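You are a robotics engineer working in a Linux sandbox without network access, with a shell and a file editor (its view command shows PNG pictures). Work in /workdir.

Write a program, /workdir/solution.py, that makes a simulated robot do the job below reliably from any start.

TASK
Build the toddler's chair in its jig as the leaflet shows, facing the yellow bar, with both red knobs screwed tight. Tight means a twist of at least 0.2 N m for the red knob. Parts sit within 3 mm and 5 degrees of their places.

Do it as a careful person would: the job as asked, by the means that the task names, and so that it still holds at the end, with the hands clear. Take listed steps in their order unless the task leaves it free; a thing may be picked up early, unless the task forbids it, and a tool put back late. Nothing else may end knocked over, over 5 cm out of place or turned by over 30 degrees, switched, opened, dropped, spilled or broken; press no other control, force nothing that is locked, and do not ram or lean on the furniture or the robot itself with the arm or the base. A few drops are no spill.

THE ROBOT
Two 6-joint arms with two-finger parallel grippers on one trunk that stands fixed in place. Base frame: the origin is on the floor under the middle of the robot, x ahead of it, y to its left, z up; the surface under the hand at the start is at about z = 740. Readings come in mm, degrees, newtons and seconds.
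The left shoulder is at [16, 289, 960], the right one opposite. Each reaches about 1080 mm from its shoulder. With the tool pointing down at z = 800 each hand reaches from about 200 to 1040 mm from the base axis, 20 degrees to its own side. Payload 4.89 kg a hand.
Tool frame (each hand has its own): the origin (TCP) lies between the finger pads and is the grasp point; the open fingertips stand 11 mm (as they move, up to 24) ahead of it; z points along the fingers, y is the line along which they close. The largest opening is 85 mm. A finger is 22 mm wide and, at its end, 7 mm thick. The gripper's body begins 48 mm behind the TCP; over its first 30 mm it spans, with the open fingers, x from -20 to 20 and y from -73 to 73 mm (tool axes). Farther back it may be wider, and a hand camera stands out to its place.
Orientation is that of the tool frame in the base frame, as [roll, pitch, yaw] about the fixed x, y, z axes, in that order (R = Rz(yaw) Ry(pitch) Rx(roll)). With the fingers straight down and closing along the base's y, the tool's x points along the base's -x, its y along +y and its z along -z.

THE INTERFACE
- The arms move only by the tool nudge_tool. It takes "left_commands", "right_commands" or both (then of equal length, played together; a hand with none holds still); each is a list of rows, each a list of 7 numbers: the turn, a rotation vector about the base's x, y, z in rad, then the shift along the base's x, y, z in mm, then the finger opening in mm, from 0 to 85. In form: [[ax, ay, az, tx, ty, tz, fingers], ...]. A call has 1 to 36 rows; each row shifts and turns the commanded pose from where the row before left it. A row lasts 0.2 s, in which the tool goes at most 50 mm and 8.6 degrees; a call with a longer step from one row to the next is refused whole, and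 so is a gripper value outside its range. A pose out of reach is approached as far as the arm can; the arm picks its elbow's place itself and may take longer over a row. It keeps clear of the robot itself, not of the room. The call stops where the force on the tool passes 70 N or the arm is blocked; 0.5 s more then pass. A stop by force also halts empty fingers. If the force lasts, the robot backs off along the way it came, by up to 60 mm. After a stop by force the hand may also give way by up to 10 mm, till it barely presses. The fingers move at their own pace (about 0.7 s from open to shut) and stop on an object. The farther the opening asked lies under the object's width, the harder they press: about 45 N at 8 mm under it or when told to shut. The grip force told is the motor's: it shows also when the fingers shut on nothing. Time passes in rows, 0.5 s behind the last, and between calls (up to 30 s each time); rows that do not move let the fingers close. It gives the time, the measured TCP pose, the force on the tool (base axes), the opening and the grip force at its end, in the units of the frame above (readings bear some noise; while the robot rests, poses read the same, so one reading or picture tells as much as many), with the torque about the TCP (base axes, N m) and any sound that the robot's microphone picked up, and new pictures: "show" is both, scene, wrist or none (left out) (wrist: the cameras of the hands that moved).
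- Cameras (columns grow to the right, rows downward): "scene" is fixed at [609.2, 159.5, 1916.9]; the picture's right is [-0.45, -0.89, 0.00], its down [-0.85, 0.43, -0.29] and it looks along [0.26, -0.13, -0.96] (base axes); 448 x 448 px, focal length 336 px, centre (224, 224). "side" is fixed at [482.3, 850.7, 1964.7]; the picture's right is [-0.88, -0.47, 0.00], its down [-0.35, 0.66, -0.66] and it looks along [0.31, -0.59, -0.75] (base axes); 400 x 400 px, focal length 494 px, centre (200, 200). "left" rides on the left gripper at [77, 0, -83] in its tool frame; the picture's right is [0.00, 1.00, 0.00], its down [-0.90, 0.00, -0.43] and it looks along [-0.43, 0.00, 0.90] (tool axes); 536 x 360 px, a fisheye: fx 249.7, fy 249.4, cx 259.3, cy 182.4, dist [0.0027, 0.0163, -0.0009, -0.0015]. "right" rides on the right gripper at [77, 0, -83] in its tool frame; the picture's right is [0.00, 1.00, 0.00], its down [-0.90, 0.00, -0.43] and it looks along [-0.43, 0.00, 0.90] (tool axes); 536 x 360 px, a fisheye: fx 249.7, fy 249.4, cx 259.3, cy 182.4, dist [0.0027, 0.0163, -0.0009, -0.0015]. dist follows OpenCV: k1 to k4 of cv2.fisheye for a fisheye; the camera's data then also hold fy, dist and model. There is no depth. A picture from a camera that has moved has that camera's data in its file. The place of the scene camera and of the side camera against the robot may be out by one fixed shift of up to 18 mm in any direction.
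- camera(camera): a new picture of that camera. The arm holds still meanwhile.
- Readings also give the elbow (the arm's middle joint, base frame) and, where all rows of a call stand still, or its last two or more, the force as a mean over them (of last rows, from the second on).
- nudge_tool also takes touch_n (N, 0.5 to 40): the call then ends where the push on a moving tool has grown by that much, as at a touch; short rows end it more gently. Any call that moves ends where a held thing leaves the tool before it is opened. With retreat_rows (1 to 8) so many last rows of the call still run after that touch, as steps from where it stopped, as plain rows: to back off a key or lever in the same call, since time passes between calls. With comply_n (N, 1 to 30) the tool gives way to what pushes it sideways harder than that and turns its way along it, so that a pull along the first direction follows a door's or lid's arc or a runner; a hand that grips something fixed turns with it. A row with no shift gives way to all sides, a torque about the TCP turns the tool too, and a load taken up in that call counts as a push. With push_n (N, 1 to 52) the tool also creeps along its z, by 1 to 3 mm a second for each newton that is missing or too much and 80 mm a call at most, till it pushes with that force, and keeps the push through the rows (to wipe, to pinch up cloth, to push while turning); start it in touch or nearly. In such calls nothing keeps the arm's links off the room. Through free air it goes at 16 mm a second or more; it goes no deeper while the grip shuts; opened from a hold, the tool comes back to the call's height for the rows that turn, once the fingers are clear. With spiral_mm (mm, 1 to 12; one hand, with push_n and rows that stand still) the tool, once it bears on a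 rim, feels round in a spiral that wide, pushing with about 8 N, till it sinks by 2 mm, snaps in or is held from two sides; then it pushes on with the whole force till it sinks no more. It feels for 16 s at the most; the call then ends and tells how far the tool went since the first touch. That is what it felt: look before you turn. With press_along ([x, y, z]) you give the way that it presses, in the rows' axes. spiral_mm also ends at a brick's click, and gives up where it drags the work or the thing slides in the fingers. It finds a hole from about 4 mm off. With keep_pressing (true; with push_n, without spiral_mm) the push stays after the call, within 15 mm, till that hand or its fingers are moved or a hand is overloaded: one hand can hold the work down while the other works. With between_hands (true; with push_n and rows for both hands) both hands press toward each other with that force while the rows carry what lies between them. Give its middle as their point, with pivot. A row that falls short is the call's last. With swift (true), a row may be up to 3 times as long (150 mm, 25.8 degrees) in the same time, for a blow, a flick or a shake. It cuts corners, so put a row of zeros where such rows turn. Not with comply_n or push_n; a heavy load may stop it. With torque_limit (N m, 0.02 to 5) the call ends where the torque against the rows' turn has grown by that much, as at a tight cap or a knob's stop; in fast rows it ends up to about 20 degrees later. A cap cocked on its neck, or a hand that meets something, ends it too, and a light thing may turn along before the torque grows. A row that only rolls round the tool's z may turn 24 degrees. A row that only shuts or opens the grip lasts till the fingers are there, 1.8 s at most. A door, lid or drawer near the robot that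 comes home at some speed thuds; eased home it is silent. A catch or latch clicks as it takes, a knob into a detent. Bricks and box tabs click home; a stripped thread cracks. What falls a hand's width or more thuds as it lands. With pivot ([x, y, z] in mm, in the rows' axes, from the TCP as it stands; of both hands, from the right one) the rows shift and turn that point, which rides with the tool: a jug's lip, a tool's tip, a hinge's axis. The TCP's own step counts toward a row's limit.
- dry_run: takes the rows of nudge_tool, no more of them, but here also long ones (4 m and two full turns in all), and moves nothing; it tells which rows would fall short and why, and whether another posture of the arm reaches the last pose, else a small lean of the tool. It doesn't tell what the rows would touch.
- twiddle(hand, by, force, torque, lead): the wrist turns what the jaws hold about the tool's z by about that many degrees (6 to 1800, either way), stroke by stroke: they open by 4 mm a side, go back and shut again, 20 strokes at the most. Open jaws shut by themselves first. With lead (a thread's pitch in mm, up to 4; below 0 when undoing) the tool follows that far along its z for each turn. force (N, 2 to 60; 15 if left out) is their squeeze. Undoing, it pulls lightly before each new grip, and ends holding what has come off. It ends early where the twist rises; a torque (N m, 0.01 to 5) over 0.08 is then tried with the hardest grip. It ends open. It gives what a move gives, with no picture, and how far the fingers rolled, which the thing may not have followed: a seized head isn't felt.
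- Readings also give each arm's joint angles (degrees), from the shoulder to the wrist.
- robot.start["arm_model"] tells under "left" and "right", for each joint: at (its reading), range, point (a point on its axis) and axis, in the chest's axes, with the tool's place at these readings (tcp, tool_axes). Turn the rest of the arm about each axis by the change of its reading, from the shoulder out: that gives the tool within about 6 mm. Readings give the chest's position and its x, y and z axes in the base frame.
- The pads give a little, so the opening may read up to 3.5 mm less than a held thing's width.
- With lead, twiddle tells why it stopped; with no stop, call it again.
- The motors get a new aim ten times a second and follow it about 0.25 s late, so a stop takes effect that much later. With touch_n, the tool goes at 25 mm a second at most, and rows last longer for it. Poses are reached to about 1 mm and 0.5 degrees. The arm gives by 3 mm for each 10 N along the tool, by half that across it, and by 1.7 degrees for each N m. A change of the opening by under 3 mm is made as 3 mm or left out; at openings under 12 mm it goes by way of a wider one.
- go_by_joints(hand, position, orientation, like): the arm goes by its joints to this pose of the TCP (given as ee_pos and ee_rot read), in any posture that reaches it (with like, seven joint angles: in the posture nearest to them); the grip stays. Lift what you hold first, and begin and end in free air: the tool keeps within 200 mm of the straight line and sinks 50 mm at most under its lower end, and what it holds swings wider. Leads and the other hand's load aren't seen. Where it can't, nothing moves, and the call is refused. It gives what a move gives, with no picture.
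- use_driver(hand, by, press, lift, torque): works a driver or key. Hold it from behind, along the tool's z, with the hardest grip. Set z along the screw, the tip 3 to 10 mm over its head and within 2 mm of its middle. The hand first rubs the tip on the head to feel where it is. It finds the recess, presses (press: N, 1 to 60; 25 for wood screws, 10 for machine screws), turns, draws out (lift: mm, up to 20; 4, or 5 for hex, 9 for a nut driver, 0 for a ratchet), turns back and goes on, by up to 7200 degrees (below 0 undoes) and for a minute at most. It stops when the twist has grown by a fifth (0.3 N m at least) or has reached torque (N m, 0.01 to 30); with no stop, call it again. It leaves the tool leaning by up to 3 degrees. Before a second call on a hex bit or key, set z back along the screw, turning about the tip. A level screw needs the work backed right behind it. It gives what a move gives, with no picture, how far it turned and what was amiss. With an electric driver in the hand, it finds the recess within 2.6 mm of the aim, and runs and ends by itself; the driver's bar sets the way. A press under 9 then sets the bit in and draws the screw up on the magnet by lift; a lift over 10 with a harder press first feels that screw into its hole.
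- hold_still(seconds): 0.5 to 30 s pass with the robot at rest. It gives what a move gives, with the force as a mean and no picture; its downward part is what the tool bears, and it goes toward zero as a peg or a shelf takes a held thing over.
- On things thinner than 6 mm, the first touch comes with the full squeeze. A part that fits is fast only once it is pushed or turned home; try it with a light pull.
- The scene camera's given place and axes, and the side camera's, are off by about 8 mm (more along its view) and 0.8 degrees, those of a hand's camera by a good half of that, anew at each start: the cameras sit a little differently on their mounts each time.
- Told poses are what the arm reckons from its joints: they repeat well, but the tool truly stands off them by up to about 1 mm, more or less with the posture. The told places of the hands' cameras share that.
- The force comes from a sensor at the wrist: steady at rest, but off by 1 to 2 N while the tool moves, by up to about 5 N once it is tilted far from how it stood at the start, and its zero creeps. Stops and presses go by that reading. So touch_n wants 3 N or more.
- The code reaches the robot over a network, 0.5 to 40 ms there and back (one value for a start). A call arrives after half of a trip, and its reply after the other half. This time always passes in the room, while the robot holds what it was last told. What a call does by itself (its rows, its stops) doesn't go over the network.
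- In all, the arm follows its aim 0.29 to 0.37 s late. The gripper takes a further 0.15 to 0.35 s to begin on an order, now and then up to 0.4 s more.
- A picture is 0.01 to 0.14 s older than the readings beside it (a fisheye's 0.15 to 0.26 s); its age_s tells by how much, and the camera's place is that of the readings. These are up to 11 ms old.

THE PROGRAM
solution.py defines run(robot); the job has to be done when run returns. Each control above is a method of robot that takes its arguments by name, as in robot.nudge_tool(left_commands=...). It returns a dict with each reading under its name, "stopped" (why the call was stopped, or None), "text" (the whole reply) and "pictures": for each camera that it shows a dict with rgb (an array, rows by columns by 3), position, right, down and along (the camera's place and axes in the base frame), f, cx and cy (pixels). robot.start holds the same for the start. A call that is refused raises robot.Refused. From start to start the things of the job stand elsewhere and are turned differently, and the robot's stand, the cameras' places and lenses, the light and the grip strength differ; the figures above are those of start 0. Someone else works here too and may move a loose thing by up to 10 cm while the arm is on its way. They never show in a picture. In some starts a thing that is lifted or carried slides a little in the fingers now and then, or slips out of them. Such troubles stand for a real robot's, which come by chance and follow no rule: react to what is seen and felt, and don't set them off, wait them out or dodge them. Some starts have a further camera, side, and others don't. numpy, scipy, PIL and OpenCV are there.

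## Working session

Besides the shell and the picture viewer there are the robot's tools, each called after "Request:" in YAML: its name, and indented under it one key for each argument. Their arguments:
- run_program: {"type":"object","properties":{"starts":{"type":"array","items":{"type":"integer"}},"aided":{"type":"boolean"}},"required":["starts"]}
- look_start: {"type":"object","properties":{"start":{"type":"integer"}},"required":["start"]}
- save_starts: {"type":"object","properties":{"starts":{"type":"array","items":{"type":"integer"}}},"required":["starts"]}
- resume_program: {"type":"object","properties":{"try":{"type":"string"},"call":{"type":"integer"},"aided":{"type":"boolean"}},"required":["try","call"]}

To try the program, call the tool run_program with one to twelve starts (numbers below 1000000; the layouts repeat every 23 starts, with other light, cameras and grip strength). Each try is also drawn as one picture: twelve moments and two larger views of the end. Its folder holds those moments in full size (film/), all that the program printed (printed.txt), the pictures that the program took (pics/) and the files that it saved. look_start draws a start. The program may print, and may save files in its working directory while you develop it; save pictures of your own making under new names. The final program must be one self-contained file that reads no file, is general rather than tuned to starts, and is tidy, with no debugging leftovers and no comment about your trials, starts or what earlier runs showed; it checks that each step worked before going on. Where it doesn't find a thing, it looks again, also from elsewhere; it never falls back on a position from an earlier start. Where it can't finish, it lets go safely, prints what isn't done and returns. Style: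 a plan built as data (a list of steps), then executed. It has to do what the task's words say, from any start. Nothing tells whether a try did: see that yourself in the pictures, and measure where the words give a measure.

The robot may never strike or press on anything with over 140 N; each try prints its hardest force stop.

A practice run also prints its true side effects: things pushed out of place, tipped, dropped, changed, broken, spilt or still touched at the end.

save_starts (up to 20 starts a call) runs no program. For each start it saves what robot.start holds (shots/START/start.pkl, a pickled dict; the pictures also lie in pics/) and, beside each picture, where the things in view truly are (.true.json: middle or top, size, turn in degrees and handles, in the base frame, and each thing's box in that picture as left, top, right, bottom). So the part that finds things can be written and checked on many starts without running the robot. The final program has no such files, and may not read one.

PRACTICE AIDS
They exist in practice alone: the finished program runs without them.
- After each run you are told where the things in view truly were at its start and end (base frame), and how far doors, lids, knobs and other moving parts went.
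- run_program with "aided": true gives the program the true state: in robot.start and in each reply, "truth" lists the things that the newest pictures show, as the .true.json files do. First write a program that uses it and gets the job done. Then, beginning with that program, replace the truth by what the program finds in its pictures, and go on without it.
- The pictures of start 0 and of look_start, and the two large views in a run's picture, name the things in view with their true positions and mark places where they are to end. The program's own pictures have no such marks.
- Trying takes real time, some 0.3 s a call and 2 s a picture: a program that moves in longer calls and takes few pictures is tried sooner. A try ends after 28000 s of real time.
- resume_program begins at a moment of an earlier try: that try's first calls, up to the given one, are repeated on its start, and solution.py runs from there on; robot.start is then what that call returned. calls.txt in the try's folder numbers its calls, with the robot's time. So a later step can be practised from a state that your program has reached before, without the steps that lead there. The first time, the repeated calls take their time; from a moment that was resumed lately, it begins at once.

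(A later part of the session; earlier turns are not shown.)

```bash
cd /workdir && cat src/e_search.py; cat lib.py
```

```text
# ---------------------------------------------------------------------------
# Search: where does a thing lie?
# ---------------------------------------------------------------------------

CELL, VOXEL, FARTHEST = 3.0, 7.0, 1170.0
LEVEL = np.stack(np.meshgrid(np.arange(480, 1230, CELL), np.arange(-780, 780, CELL), [0.0]), -1)[:, :, 0]
SPACE = np.moveaxis(np.mgrid[500:1200:VOXEL, -700:700:VOXEL, TABLE_Z + 1:TABLE_Z + 300:VOXEL], 0, -1)
QUARTER_TURNS = np.array([frame(axes=axes) for axes in Rotation.create_group("O").as_matrix()])
ON_LEVEL, ANYHOW = spreads(20, 20, yaw=8), spreads(10, 10, 10, 10, 10, 10)


def table_colour(views):
    """The colour of the least reddish large area on the table's level."""
    spots = LEVEL[60:-60:4, 50:-40:4] + TABLE_Z * UP
    colours = np.vstack([sample(v.colour, v.project(spots))[v.covers(v.project(spots))] for v in views])
    return np.median(colours[colours[:, 0] < np.percentile(colours[:, 0], 5) + 0.5], 0)


def table_top(views):
    """The table, as far as its colour reaches to the front and to the sides."""
    pixels = [view.project(LEVEL + TABLE_Z * UP) for view in views]
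    ayes = sum(view.looks_like(p, TABLE) * view.covers(p) for view, p in zip(views, pixels))
    votes = sum(1.0 * view.covers(p) for view, p in zip(views, pixels))
    area = cv2.morphologyEx(np.uint8(ayes > 0.55 * votes + 0.2), cv2.MORPH_OPEN, np.ones((7, 7)))
    labels, stats = cv2.connectedComponentsWithStats(area)[1:3]
    x, y, _ = LEVEL[np.isin(labels, 1 + np.flatnonzero(stats[1:, cv2.CC_STAT_AREA] > 2500))].T
    front, sides = np.percentile(x, 0.5) - 2, np.percentile(y, (0.3, 99.7))
    top = box((front, front + 700), sides, (TABLE_Z - 40, TABLE_Z), TABLE, False)
    return Thing("table", np.eye(4), Shape([top]))


def resting(kind, tip, floor):
    """The pose of a thing that rests on a floor, tipped by a rotation, with its middle over the origin."""
    shape = SHAPES[kind]
    middle = apply(tip, shape.body.middle)
    return shift(-middle[0], -middle[1], floor - apply(tip, shape.skin)[:, 2].min()) @ tip


def placings(kind, rest, evidence, count):
    """The likeliest poses of a resting thing, from how its cross-section matches the evidence on a level."""
    shape = SHAPES[kind]
    heights = apply(rest, shape.skin)[:, 2]
    z = heights.min() + (np.ptp(heights) / 2 if np.ptp(heights) < 50 else 2)
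    ayes, votes = evidence.at(LEVEL + z * UP)
    looks, seen = ayes / (votes + 0.1), votes / (votes + 0.1)
    steps = math.ceil((shape.body.radius + 28) / CELL)
    reach = CELL * np.arange(-steps, steps + 1)
    spots = np.stack(np.meshgrid(reach, reach, [z]), -1).reshape(-1, 3)
    yaws = np.arange(0, 360 / SYMMETRY.get(kind, 1) if lean(rest) < 1 else 360, 30 if kind == "knob" else 4)
    scores = []
    for yaw in yaws:
        gaps = Solids([(Thing(kind, rest), turn("z", yaw) @ rest)]).distances(spots).min(0).reshape(len(reach), -1)
        inside, ring = gaps < 1, np.abs(gaps - 10 - 0.6 * (z - heights.min())) < 6
        scores.append(cv2.filter2D(looks - 0.3 * seen, -1, inside / inside.sum(), borderType=cv2.BORDER_CONSTANT)
                      - cv2.filter2D(looks, -1, 0.7 * ring / ring.sum(), borderType=cv2.BORDER_CONSTANT))
    scores, poses = np.array(scores), []
    while len(poses) < count and scores.max() > 0.08:
        k, row, column = np.unravel_index(scores.argmax(), scores.shape)
        poses.append(frame(LEVEL[row, column]) @ turn("z", yaws[k]) @ rest)
        alike = np.minimum(np.abs(yaws - yaws[k]), yaws[-1] - np.abs(yaws - yaws[k])) < 30
        scores[alike, max(row - 12, 0):row + 13, max(column - 12, 0):column + 13] = 0
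    return poses


def tumbled(kind, evidence, count=2):
    """The likeliest poses of a thing that may lie anyhow, bred to fill the room that the evidence leaves for it."""
    shape, rng, found = SHAPES[kind], np.random.default_rng(0), []
    ayes, votes = evidence.at(SPACE.reshape(len(SPACE), -1, 3))
    field = ((ayes - 0.6 * votes) / (votes + 0.7)).reshape(SPACE.shape[:3])
    middle = frame(shape.body.middle)
    core = shape.core[:120] - shape.body.middle

    def scores(poses):
        return map_coordinates(field, ((placed(poses, core) - SPACE[0, 0, 0]) / VOXEL).T, order=1, cval=-0.5).mean(0)

    while count and (field > 0.15).any():
        poses = twist(np.c_[rng.choice(SPACE[field > 0.15], 8000), rng.normal(0, 2, (8000, 3))])
        for scale in np.geomspace(1, 0.04, 16):
            poses = poses[np.argsort(-scores(poses))[:150]]
            steps = rng.normal(0, scale * rng.random((1500, 6)) * spreads(40, 40, 40, 40, 40, 40))
            poses = np.vstack([poses, np.repeat(poses, 10, 0) @ twist(steps)])
        turned = poses[0] @ QUARTER_TURNS
        best = scores(turned).max()
        found += list(turned[scores(turned) > min(0.5 * best, best - 0.1)] @ inverse(middle))
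        near = np.linalg.norm(SPACE - poses[0, :3, 3], axis=3) < shape.body.radius
        field[near], count = np.minimum(field[near], 0), count - 1
    return distinct(kind, found)


def distinct(kind, poses):
    kept = []
    for pose in poses:
        if all(max(misplacement(kind, pose, known)) > 20 for known in kept):
            kept.append(pose)
    return kept


def lookalikes(part, things):
    """The poses in which a part would look much the same from afar, and how far each may be off."""
    middle, size = frame(part.shape.body.middle), np.ptp(part.shape.skin, axis=0)
    if part.kind != "knob":
        turns = QUARTER_TURNS[np.abs(np.abs(QUARTER_TURNS[:, :3, :3]) @ size - size).max(1) < 25]
        return distinct(part.kind, [part.pose, *(part.pose @ middle @ turns @ inverse(middle))]), ANYHOW
    x, y, z = (part.pose @ middle)[:3, 3] + 8 * UP
    floor = max(TABLE_Z, z - Solids([(thing, thing.pose) for thing in things]).cast(np.array([x, y, z]), -UP[None])[0][0])
    poses = [shift(x, y) @ turn("z", yaw) @ resting("knob", tip, floor) for tip in TIPS["knob"] for yaw in range(0, 360, 30)]
    return distinct("knob", [*poses[::12], *poses]), spreads(10, 10, 1.5, yaw=15)


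def find(kind, poses, spread, views, things, evidence, also_free=None):
    """The thing that the views bear out best after fitting it from each of the poses, or None; and how well they do.

    The poses in also_free (owner: spreads) are fitted along with it.
    """
    also_free = also_free or {}
    before = {owner: owner.pose for owner in also_free}
    best = (0.0, None, before)
    for pose in poses:
        thing = Thing(kind, pose)
        edges = fit(views, [thing], {thing: spread, **also_free}, things + [thing], (16, 10, 6, 4, 2.5))
        (share, count), merit = support(edges, thing), merit_of(edges, thing, evidence)
        if merit > best[0] and share > 0.4 and count > 15 and (kind not in KIT or pivot_of(thing)[0, 3] < FARTHEST):
            best = (merit, thing, {owner: owner.pose for owner in also_free})
        for owner in also_free:
            owner.pose = before[owner]
    for owner in also_free:
        owner.pose = best[2][owner]
    return best[1], best[0]
import glob,pickle,time
for _f in sorted(glob.glob('/workdir/src/[a-y]_*.py')): exec(compile(open(_f).read(),_f,'exec'))
from PIL import Image, ImageDraw
from dev import tile
import scn
def true_scene(s,tr=None): return scn.true_scene(globals(),s,tr)
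def mkview(pic,cam,state,cams,offsets=None):
    tools={h:frame(state[h+'_ee_pos'],Rotation.from_euler('xyz',state[h+'_ee_rot'],degrees=True).as_matrix()) for h in HANDS}
    robot=[Thing('robot',np.eye(4),gripper_shape(round(max(0,state[h+'_finger_gap']))),h) for h in HANDS]+[Thing('robot',np.eye(4),Postures(h,tools[h]).shape()) for h in HANDS]
    return View(pic,cam,cams[cam],tools,offsets or {h:Offset() for h in HANDS},robot)
def loadview(path,cams):
    r=pickle.load(open(path,'rb')); cam=list(r['pictures'])[0]
    return mkview(r['pictures'][cam],cam,r['state'],cams)
def survey(s,run='017'):
    cams={h:Camera() for h in HANDS}
    views=[mkview(*list(r['pictures'].items())[0][::-1],r['state'],cams) for r in pickle.load(open(f'runs/{run}_start{s}/survey.pkl','rb'))]
    return cams,views
def T(kind,x,y,z,yaw=0): return Thing(kind,shift(x,y,z)@turn('z',yaw))
def pstr(P): return '%s rpy%s'%(P[:3,3].round(2),Rotation.from_matrix(P[:3,:3]).as_euler('xyz',degrees=True).round(2))
def overlay(view,edges,sc=2,crop=None,label=''):
    im=Image.fromarray(np.asarray(view.picture['rgb'])); im=im.resize((int(im.width*sc),int(im.height*sc)),Image.BICUBIC); d=ImageDraw.Draw(im)
    for e in edges:
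        if e.view is not view or not len(e.local): continue
        px=(view.project(e.points())+0.5)*sc; m=e.misses()
        for p,mi,w in zip(px,m,e.weight):
            c=(0,0,255) if w<0.05 else (0,255,0) if abs(mi)<0.6 else (255,140,0) if abs(mi)<1.3 else (255,0,0)
            d.rectangle([p[0]-1,p[1]-1,p[0],p[1]],fill=c)
    if crop: im=im.crop([c*sc for c in crop])
    im=im.rotate(180)
    ImageDraw.Draw(im).text((4,4),label,fill=(255,0,255))
    return im
np.set_printoptions(suppress=True,linewidth=170,precision=2)
class _Rob:
    class Refused(Exception): pass
def loadjob(path):
    st=pickle.load(open(path,'rb')); r=_Rob(); r.start=st['reply']; job=Job(r)
    job.things=[Thing(k,p,None if sol is None else Shape([Solid(a,b,c,False,False) for a,b,c in sol]),h) for k,p,h,sol in st['things']]
    job.built={PLACES[i]:job.things[j] for i,j in st['built'].items()}
    for h,(p,c) in st['cams'].items(): job.cell.cameras[h].pose=p; job.cell.cameras[h].table_colour=c
    r.camera=lambda camera:{'pictures':st['pictures']}
    views=job.cell.look(*st['pictures'])
    return job,views
def loadsurvey(run,last):
    """job and the (up to) ten survey views that end with look number last"""
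    fs=sorted(f for f in glob.glob(f'runs/{run}/look*.pkl') if int(f[-8:-4])<=last)[-10:]
    job,_=loadjob(fs[-1]); views=[]
    for f in fs:
        st=pickle.load(open(f,'rb')); job.cell.reply=st['reply']; job.cell.robot.camera=lambda camera:{'pictures':st['pictures']}
        views+=job.cell.look(*st['pictures'])
    return job,views
def crop_about(view,thing,r=90):
    c=view.project(apply(view.pose_of(thing),thing.shape.body.middle)); c=np.clip(c,(r,r),(536-r,360-r)); return [int(c[0]-r),int(c[1]-r),int(c[0]+r),int(c[1]+r)]
def show(views,thing,things,cols=5):
    E=edges_of(views,[thing],things if thing in things else things+[thing])
    for e in E: e.match(2.5)
    tile([overlay(v,E,1.7,crop_about(v,thing)) for v in views],cols)
```

```bash
cd /workdir && ls && wc -l src/*.py && cat src/g_plan.py
```

```text
base.py
build.py
dev.py
dimfit.py
dr.sh
ed.py
geo1.py
geo2.py
hooks.py
inject.py
ins.py
lg.sh
lib.py
lint.py
m0.pkl
mkres.py
mont.py
old_c_vision.py
pics
probe.py
probe2.py
probe3.py
py
resume.py
runs
scn.py
shots
solution.py
src
src_020
src_021
src_023
src_026
src_030
start0
t
tr.py
trk.py
v
x1.py
x2.py
   288 src/a_geom.py
   105 src/b_parts.py
   362 src/c_vision.py
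    63 src/d_arm.py
   130 src/e_search.py
   135 src/f_grasp.py
   341 src/g_plan.py
   100 src/h_cell.py
   624 src/i_job.py
    45 src/j_run.py
  2193 total


# ---------------------------------------------------------------------------
# Planning: routes, and by which hand and grasp a part gets where
# ---------------------------------------------------------------------------

MARGIN, HOVER, STANDOFF = 16.0, 14.0, 60.0
SCOOP_ROOM = Shape([box((-300, -110), 110, (-22, 60))])
APPROACH = ((0, 1.2), (6, 3.5), (16, 3.5), (30, 4), (45, 5), (STANDOFF, 7))


def moved(poses, by):
    result = np.array(poses, float)
    result[..., :3, 3] += by
    return result


def arm_at(hand, tool, opening):
    """The gripper and the links of an arm, as things."""
    return [Thing("gripper", np.eye(4), gripper_shape(round(opening)), hand),
            Thing("links", np.eye(4), Postures(hand, tool).shape())]


class Room:
    """What one hand has to stay clear of: the loose things, and the other arm with its load at some poses of its tool."""

    def __init__(self, hand, things, other_tools=(), other_opening=85):
        self.hand = hand
        self.solids = Solids([(thing, thing.pose) for thing in things if thing.hand is None])
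        loads = [thing for thing in things if thing.hand == other(hand)]
        self.other_arm = Solids([(thing, tool @ thing.pose if thing.hand else thing.pose) for tool in other_tools
                                 for thing in arm_at(other(hand), tool, other_opening) + loads])

    def clearances(self, poses, opening, load=None, spare=0.0):
        """How far gripper, load and arm stay from everything at each pose, up to MARGIN; negative out of reach."""
        result = np.where(Postures(self.hand, poses).spare > spare, MARGIN, -999.0)
        reached, gripper = np.flatnonzero(result > 0), gripper_shape(round(opening)).body
        for start in range(0, len(reached), 150):
            which = reached[start:start + 150]
            arm, gaps = Postures(self.hand, poses[which]), []
            for solids, extra in ((self.solids, 0), (self.other_arm, 20)):
                gaps += [solids.clearances(gripper, poses[which], MARGIN + extra) - extra,
                         arm.clearances(solids, MARGIN + extra) - extra]
                if load:
                    gaps.append(solids.clearances(load.shape.body, poses[which] @ load.pose, MARGIN + extra) - extra)
            result[which] = np.min(gaps, 0)
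        return result

    def access(self, poses, grasps, part, rise=0.0):
        """For tool poses at a part: how easily open fingers get in and out (-inf for not at all), and the way out.

        With rise, the shut fingers also have to come down from that high.
        """
        flat, own = poses.reshape(-1, 4, 4), Solids([(part, part.pose)])
        ease, ways = np.full(len(flat), -np.inf), np.zeros((len(flat), 3))
        usable = np.flatnonzero(self.clearances(flat, grasps.width, spare=3) > 1.2)
        for height in np.linspace(0, rise, 4)[1:] if rise else ():
            usable = usable[self.clearances(moved(flat[usable], height * UP), grasps.width, spare=3) > 3]
        back = -flat[:, :3, 2]
        for way in (back, np.tile(UP, (len(flat), 1)), unit(back * (1, 1, 0))):
            live, total = usable[np.isinf(ease[usable]) & (np.linalg.norm(way[usable], axis=1) > 0.5)], np.zeros(len(flat))
            for distance, margin in APPROACH:
                there = moved(flat[live], distance * way[live])
                gaps = self.clearances(there, grasps.opening)
                total[live] += gaps
                live = live[(gaps > margin) & (own.clearances(gripper_shape(grasps.opening).body, there, 2) > 0.5)]
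            ease[live], ways[live] = 1.5 * total[live] / (MARGIN * len(APPROACH)), way[live]
        spare = np.minimum(Postures(self.hand, flat).spare, Postures(self.hand, moved(flat, rise * UP)).spare)
        ease += 1.5 * np.sqrt(np.clip(spare, 0, 50) / 50) + 0.2 * dot(flat[:, :3, 2], unit((flat[:, :3, 3] - SHOULDER[self.hand]) * (1, 1, 0)))
        return ease.reshape(poses.shape[:-2]), ways.reshape(poses.shape[:-2] + (3,))

    def route(self, start, goal, opening, load=None, persist=True):
        """Tool poses of a free way from start to goal, or None. Near its ends the way may be as tight as they are."""
        ends = np.array([start, goal])
        at_ends = self.clearances(ends, opening, load, spare=-30)
        least_spare = min(0, Postures(self.hand, ends).spare.min() - 1)

        def free(poses):
            away = np.linalg.norm(poses[None, :, :3, 3] - ends[:, None, :3, 3], axis=2)
            needed = (at_ends[:, None] - 1.2 + 0.15 * np.maximum(away - 40, 0)).min(0)
            return self.clearances(poses, opening, load, least_spare) > np.minimum(needed, MARGIN - 1)

        halfway = between(start, goal, 0.5)[0]
        attitudes = (start, goal, halfway, halfway @ ROLLS[1], tool_pose((0, 0, 0), 0, 30))
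        nodes = [moved(end, (-back, 0, up)) for end in ends for back in (0, 70, 170)
                 for up in (0, 40, 100, 170, 260) if back or up]
        nodes += [moved(end, -80 * end[:3, 2]) for end in ends]
        nodes += [frame((x, y, z), pose[:3, :3]) for pose in attitudes for y in ends[:, 1, 3]
                  for x, z in ((650, 1000), (680, 1150))]
        path = lazy_path([start, *nodes, goal], free)
        winding = None if path or not persist else explored(start, goal, free)
        return path or winding and (lazy_path(winding, free) or winding)


def travel_costs(starts, ends):
    """Infinite for about half a turn, of which it is not clear which way round it goes."""
    angle = np.arccos(np.clip((np.einsum("aij,bij->ab", starts[:, :3, :3], ends[:, :3, :3]) - 1) / 2, -1, 1))
    distance = np.linalg.norm(starts[:, None, :3, 3] - ends[:, :3, 3], axis=2)
    return np.where(angle < 2.95, distance + 120 * angle + 25, np.inf)


def lazy_path(nodes, free):
    """The shortest way from the first node to the last over the others, testing only the stretches that it tries."""
    nodes = np.array([nodes[0], *itertools.compress(nodes[1:-1], free(np.array(nodes))[1:]), nodes[-1]])
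    costs, last, tested = travel_costs(nodes, nodes), len(nodes) - 1, set()
    for _ in range(250):
        before, path = dijkstra(costs, indices=last, return_predecessors=True)[1], [0]
        if before[0] < 0:
            break
        while path[-1] != last:
            path.append(before[path[-1]])
        for a, b in without(zip(path, path[1:]), *tested):
            if not all(free(line(nodes[a], nodes[b], *pace)).all() for pace in ((40, 15), (7, 3))):
                costs[a, b] = costs[b, a] = np.inf
                break
            tested.add((a, b))
        else:
            return list(nodes[path])
    return None


def explored(start, goal, free):
    """Some free way from start to goal, found by two random trees that grow till they meet, or None."""
    rng, trees = np.random.default_rng(0), ([[start]], [[goal]])
    for count in range(700):
        first_tree, second_tree = trees[count % 2], trees[1 - count % 2]
        origin = first_tree[rng.integers(len(first_tree))][-1]
        step = rng.uniform(0.2, 1.5) * rng.normal((-30, 0, 30, 0, 0, 0), spreads(80, 80, 60, 15, 15, 25))
        aim = about(origin[:3, 3], twist(step)) @ origin
        for tree in (first_tree, second_tree):
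            branch = tree[travel_costs(np.array([branch[-1] for branch in tree]), aim[None]).argmin()]
            way = line(branch[-1], aim, 7, 3)
            reached = np.append(free(way[1:]), False).argmin()
            if reached < min(2, len(way) - 1):
                break
            aim = way[reached]
            tree.append(branch + [aim])
        else:
            if reached == len(way) - 1:
                return trees[0][-1] + trees[1][-1][-2::-1]
    return None


class Transfer:
    """By which hand and grasp a part is taken, from which way the hand comes, and where it brings the part."""

    def __init__(self, hand, part, grasps, index, way, goal, score):
        self.hand, self.part, self.grasps, self.row, self.way = hand, part, grasps, index[0], way
        self.entry, self.shut, self.hold = grasps.entries[index], grasps.shuts[index], grasps.poses[index]
        self.goal, self.score = goal, score


def is_pinned(part, things):
    """Whether a bar or a peg lies on the part."""
    parts = Solids([(thing, thing.pose) for thing in things if thing.kind in BARS + PEGS and not thing.hand])
    gaps = parts.clearances(part.shape.body, np.array([moved(part.pose, height * UP) for height in (0, 8, 16)]), 0)
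    return gaps[1:].min() < gaps[0] - 3


class Transfers:
    """All ways to take a part where it lies."""

    def __init__(self, part, things):
        self.part, self.pose, self.takings, others = part, part.pose, {}, without(things, part)
        self.rooms = {} if is_pinned(part, others) else {hand: Room(hand, others) for hand in HANDS}

    def choices(self, *styles):
        return [(hand, grasps) for grasps in grasps_of(self.part.kind) for hand in self.rooms if grasps.style in styles]

    def has_room(self, hand, grasps, index):
        """Whether there is room for what a grasp does with the part: a skewed one swings it, a scoop stands it up."""
        room, hold = self.rooms[hand], grasps.poses[index]
        if grasps.style == "scoop":
            rim, tips = standing_up(hold)
            return room.clearances(self.pose @ tips @ rim, grasps.opening, spare=3).min() > 3
        if grasps.style == "skewed" and self.part.kind != "knob":
            swung = moved(self.pose @ grasps.entries[index] @ inverse(hold), 4 * UP)
            return room.solids.clearances(self.part.shape.body, swung[None], 2)[0] >= 2
        return True

    def taking(self, hand, grasps):
        """The grasps that can be had, the best first, with their ease and way in each turn."""
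        if (hand, grasps) not in self.takings:
            ease, ways = self.rooms[hand].access(self.pose @ grasps.entries, grasps, self.part)
            for index in zip(*np.nonzero(np.isfinite(ease))):
                if not self.has_room(hand, grasps, index):
                    ease[index] = -np.inf
            ease -= grasps.costs[:, None]
            rows = np.argsort(-ease.max(1))[:np.isfinite(ease).any(1).sum()]
            self.takings[hand, grasps] = rows, ease[rows], ways[rows]
        return self.takings[hand, grasps]

    def by(self, hand, grasps, goal, rise, most=None):
        """The best transfer with the most so many best of these grasps, or None."""
        rows, taking, ways = (column[:most] for column in self.taking(hand, grasps))
        starts, ends = self.pose @ grasps.poses[rows], goal @ grasps.poses[rows]
        leaving = self.rooms[hand].access(ends, grasps, Thing(self.part.kind, goal), rise)[0]
        alike = np.einsum("naij,nbij->nab", starts[..., :3, :3], ends[..., :3, :3])
        scores = taking[:, :, None] + leaving[:, None, :] + 0.2 * alike
        if not np.isfinite(scores).any():
            return None
        n, a, b = np.unravel_index(scores.argmax(), scores.shape)
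        spun = ends[n, b] @ inverse(grasps.poses[rows[n], a])
        return Transfer(hand, self.part, grasps, (rows[n], a), ways[n, a], spun, scores.max())

    def to_place(self, goal, rise):
        """The best transfer that is fit to put the part in at the goal, coming down from rise above it, or None."""
        return best_of(self.by(hand, grasps, goal, rise) for hand, grasps in self.choices("plain", "scoop") if grasps.fits)

    def to_table(self, spot):
        """The best transfer to a spot on the table by the surest style of grasp that allows one, or None."""
        transfers = (best_of(self.by(*choice, spot, HOVER, 60) for choice in self.choices(style))
                     for style in ("plain", "rough", "skewed"))
        return next(filter(None, transfers), None)

    def singly(self):
        """Each way to take the part, in its easiest turn and with no goal."""
        return [Transfer(hand, self.part, grasps, (row, ease.argmax()), ways[ease.argmax()], None, ease.max())
                for hand, grasps in self.choices("plain", "scoop", "rough", "skewed")
                for row, ease, ways in zip(*self.taking(hand, grasps))]


def best_of(transfers):
    return max(filter(None, transfers), key=lambda transfer: transfer.score, default=None)


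def first(things, kind):
    return next(thing for thing in things if thing.kind == kind)


def staging_spots(kind, tip, things):
    """Free poses for a part on the table, unlike each other, the roomiest near the jig's front first."""
    table, jig, body = first(things, "table"), first(things, "jig"), SHAPES[kind].body
    low, high, rest = table.shape.skin.min(0), table.shape.skin.max(0), resting(kind, tip, TABLE_Z)
    places = itertools.product(np.arange(low[0] + 35, 1000, 20), np.arange(low[1] + 110, high[1] - 110, 35), (0,))
    yaws = range(0, 360 // SYMMETRY[kind] if tip[2, 2] > 0.99 else 360, 30)
    spots = np.array([frame(place) @ turn("z", yaw) @ rest for place in places for yaw in yaws])
    solids = Solids([(thing, thing.pose) for thing in without(things, table) if not thing.hand])
    gaps = np.concatenate([solids.clearances(body, spots[k:k + 200], 45) for k in range(0, len(spots), 200)])
    front = (body.centres @ spots[:, 0, :3].T - body.radii[:, None]).min(0) + spots[:, 0, 3]
    costs = np.linalg.norm(spots[:, :2, 3] - (690, jig.pose[1, 3] - 120), axis=1) - 6 * gaps - 3 * np.minimum(front - low[0], 60)
    spots = spots[[k for k in np.argsort(costs) if gaps[k] > 18 and front[k] > low[0] + 5]]
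    while len(spots):
        yield spots[0]
        spots = spots[np.linalg.norm(spots[:, :3] @ (100, 0, 0, 0) - spots[0, :3] @ (100, 0, 0, 0), axis=1)
                      + np.linalg.norm(spots[:, :3, 3] - spots[0, :3, 3], axis=1) > 85]


def tips_for(part):
    """The attitudes in which to set a part down, the best first; a peg is laid flat."""
    if part.kind in PEGS:
        return TIPS[part.kind][1:]
    return sorted(TIPS[part.kind], key=lambda tip: -tip[2, :3] @ part.pose[2, :3])


def stand_rests(things):
    """The seat's poses on its stand, the usual one first, each with the hands and grasps that can leave it there."""
    others = [thing for thing in things if thing.kind != "seat"]
    for quarters in (0, 1, -1, 2):
        rest = moved(first(things, "stand").pose, 22 * UP) @ turn("z", 90 * quarters)
        yield rest, {(scoop.hand, scoop.row) for scoop in Transfers(Thing("seat", rest), others).singly()}


def easiest(part, things):
    """The easiest way to take a part, or None. The seat is taken only so that it can be put better on its stand."""
    transfers = Transfers(part, things).singly()
    if part.kind != "seat" or not transfers:
        return best_of(transfers)
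    better = itertools.takewhile(lambda rest: max(gap_between(rest[0], part.pose)) > 6, stand_rests(things))
    return next(filter(None, (best_of(t for t in transfers if (t.hand, t.row) in scoops) for _, scoops in better)), None)


def staging(part, things, later, goal, rise):
    """A transfer that sets the part down on the table so that it can go on to the goal among the later things."""
    transfers, choices = Transfers(part, things), []
    seats = [seat for seat in things if seat.kind == "seat" and seat.pose[2, 3] < TABLE_Z + 60]
    taken = without(things + later, part) + [Thing("room", seat.pose, SCOOP_ROOM) for seat in seats]
    for tip in tips_for(part) if transfers.singly() and part.kind != "seat" else ():
        for spot in itertools.islice(staging_spots(part.kind, tip, taken), 30):
            transfer = transfers.to_table(spot)
            onward = transfer and Transfers(Thing(part.kind, transfer.goal), without(later, part)).to_place(goal, rise)
            if onward:
                choices.append((transfer.score + onward.score, transfer))
            if len(choices) == 4:
                break
        if choices:
            return max(choices, key=lambda choice: choice[0])[1]
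    return None


def blockers(part, things, loose):
    """As few as possible of the nearby loose things without which the part could be taken."""
    middle, gone = pivot_of(part)[:3, 3], []
    for thing in sorted(without(loose, part), key=lambda thing: np.linalg.norm(pivot_of(thing)[:3, 3] - middle))[:8]:
        gone.append(thing)
        if easiest(part, without(things, *gone)):
            for spared in gone[:-1]:
                if easiest(part, without(things, *without(gone, spared))):
                    gone.remove(spared)
            return gone
    return []


def presses(part):
    """Poses of the tool with its shut fingertips on top of a part, and how awkward each is."""
    own, poses, costs = Solids([(part, part.pose)]), [], []
    for along in (0, 25, -25, 60, -60):
        above = apply(part.pose, part.shape.body.middle + along * part.shape.axis) + 200 * UP
        top = above - min(own.cast(above, -UP[None])[0][0], 400) * UP
        for azimuth, tilt, roll in itertools.product(range(0, 360, 15), (15, 30, 45, 55, 64), (0, 180)):
            poses.append(frame(top) @ turn("z", azimuth) @ by_tips((0, 0, 0), 0, tilt, roll))
            costs.append(abs(along) / 40 + tilt / 60 + roll / 900)
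    on_top = np.abs(own.clearances(gripper_shape(0).body, moved(poses, 3 * UP), 6) - 3) < 2
    return np.array(poses)[on_top], np.array(costs)[on_top]


def dragging(part, things):
    """A hand, the pose in which it presses on a lying part, and a shift to where the part can be taken; or None."""
    others, table, options = without(things, part), first(things, "table"), []
    if part.kind == "knob" or is_pinned(part, others):
        return None
    obstacles, (poses, costs) = Solids([(thing, thing.pose) for thing in without(others, table)]), presses(part)
    rooms = [Room(hand, others) for hand in HANDS]
    starts = [np.min([room.clearances(moved(poses, up * UP), 0, spare=3) for up in (0, 20, 40)], 0) > 3 for room in rooms]
    margin = 35 if part.kind == "seat" else 60
    low, high = table.shape.skin.min(0) + margin, table.shape.skin.max(0) - margin
    for distance, azimuth in itertools.product((30, 60, 100, 150, 200, 260), range(0, 360, 20)):
        by = apply(turn("z", azimuth), (distance, 0, 0))
        there, middle = Thing(part.kind, moved(part.pose, by)), pivot_of(part)[:3, 3] + by
        gaps = obstacles.clearances(part.shape.body, moved(line(part.pose, there.pose, 6), 2 * UP), 5)
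        would_roll = SYMMETRY[part.kind] > 4 and abs(part.pose[:3, 2] @ by) < 0.96 * distance
        if would_roll or ((middle < low) | (middle > high))[:2].any() or gaps.min() < gaps[0] - 2 or gaps[-1] < 5:
            continue
        taking = easiest(there, others)
        for room, usable in zip(rooms, map(np.flatnonzero, starts)) if taking else ():
            for share in np.linspace(1, 0, 2 + distance // 20):
                usable = usable[room.clearances(moved(poses[usable], share * by), 0, spare=3) > 3]
            options += [(taking.score - costs[k] - distance / 150, room.hand, poses[k], by) for k in usable]
        if any(score > 1 - distance / 100 for score, *_ in options):
            break
    return max(options, key=lambda option: option[0])[1:] if options else None
```

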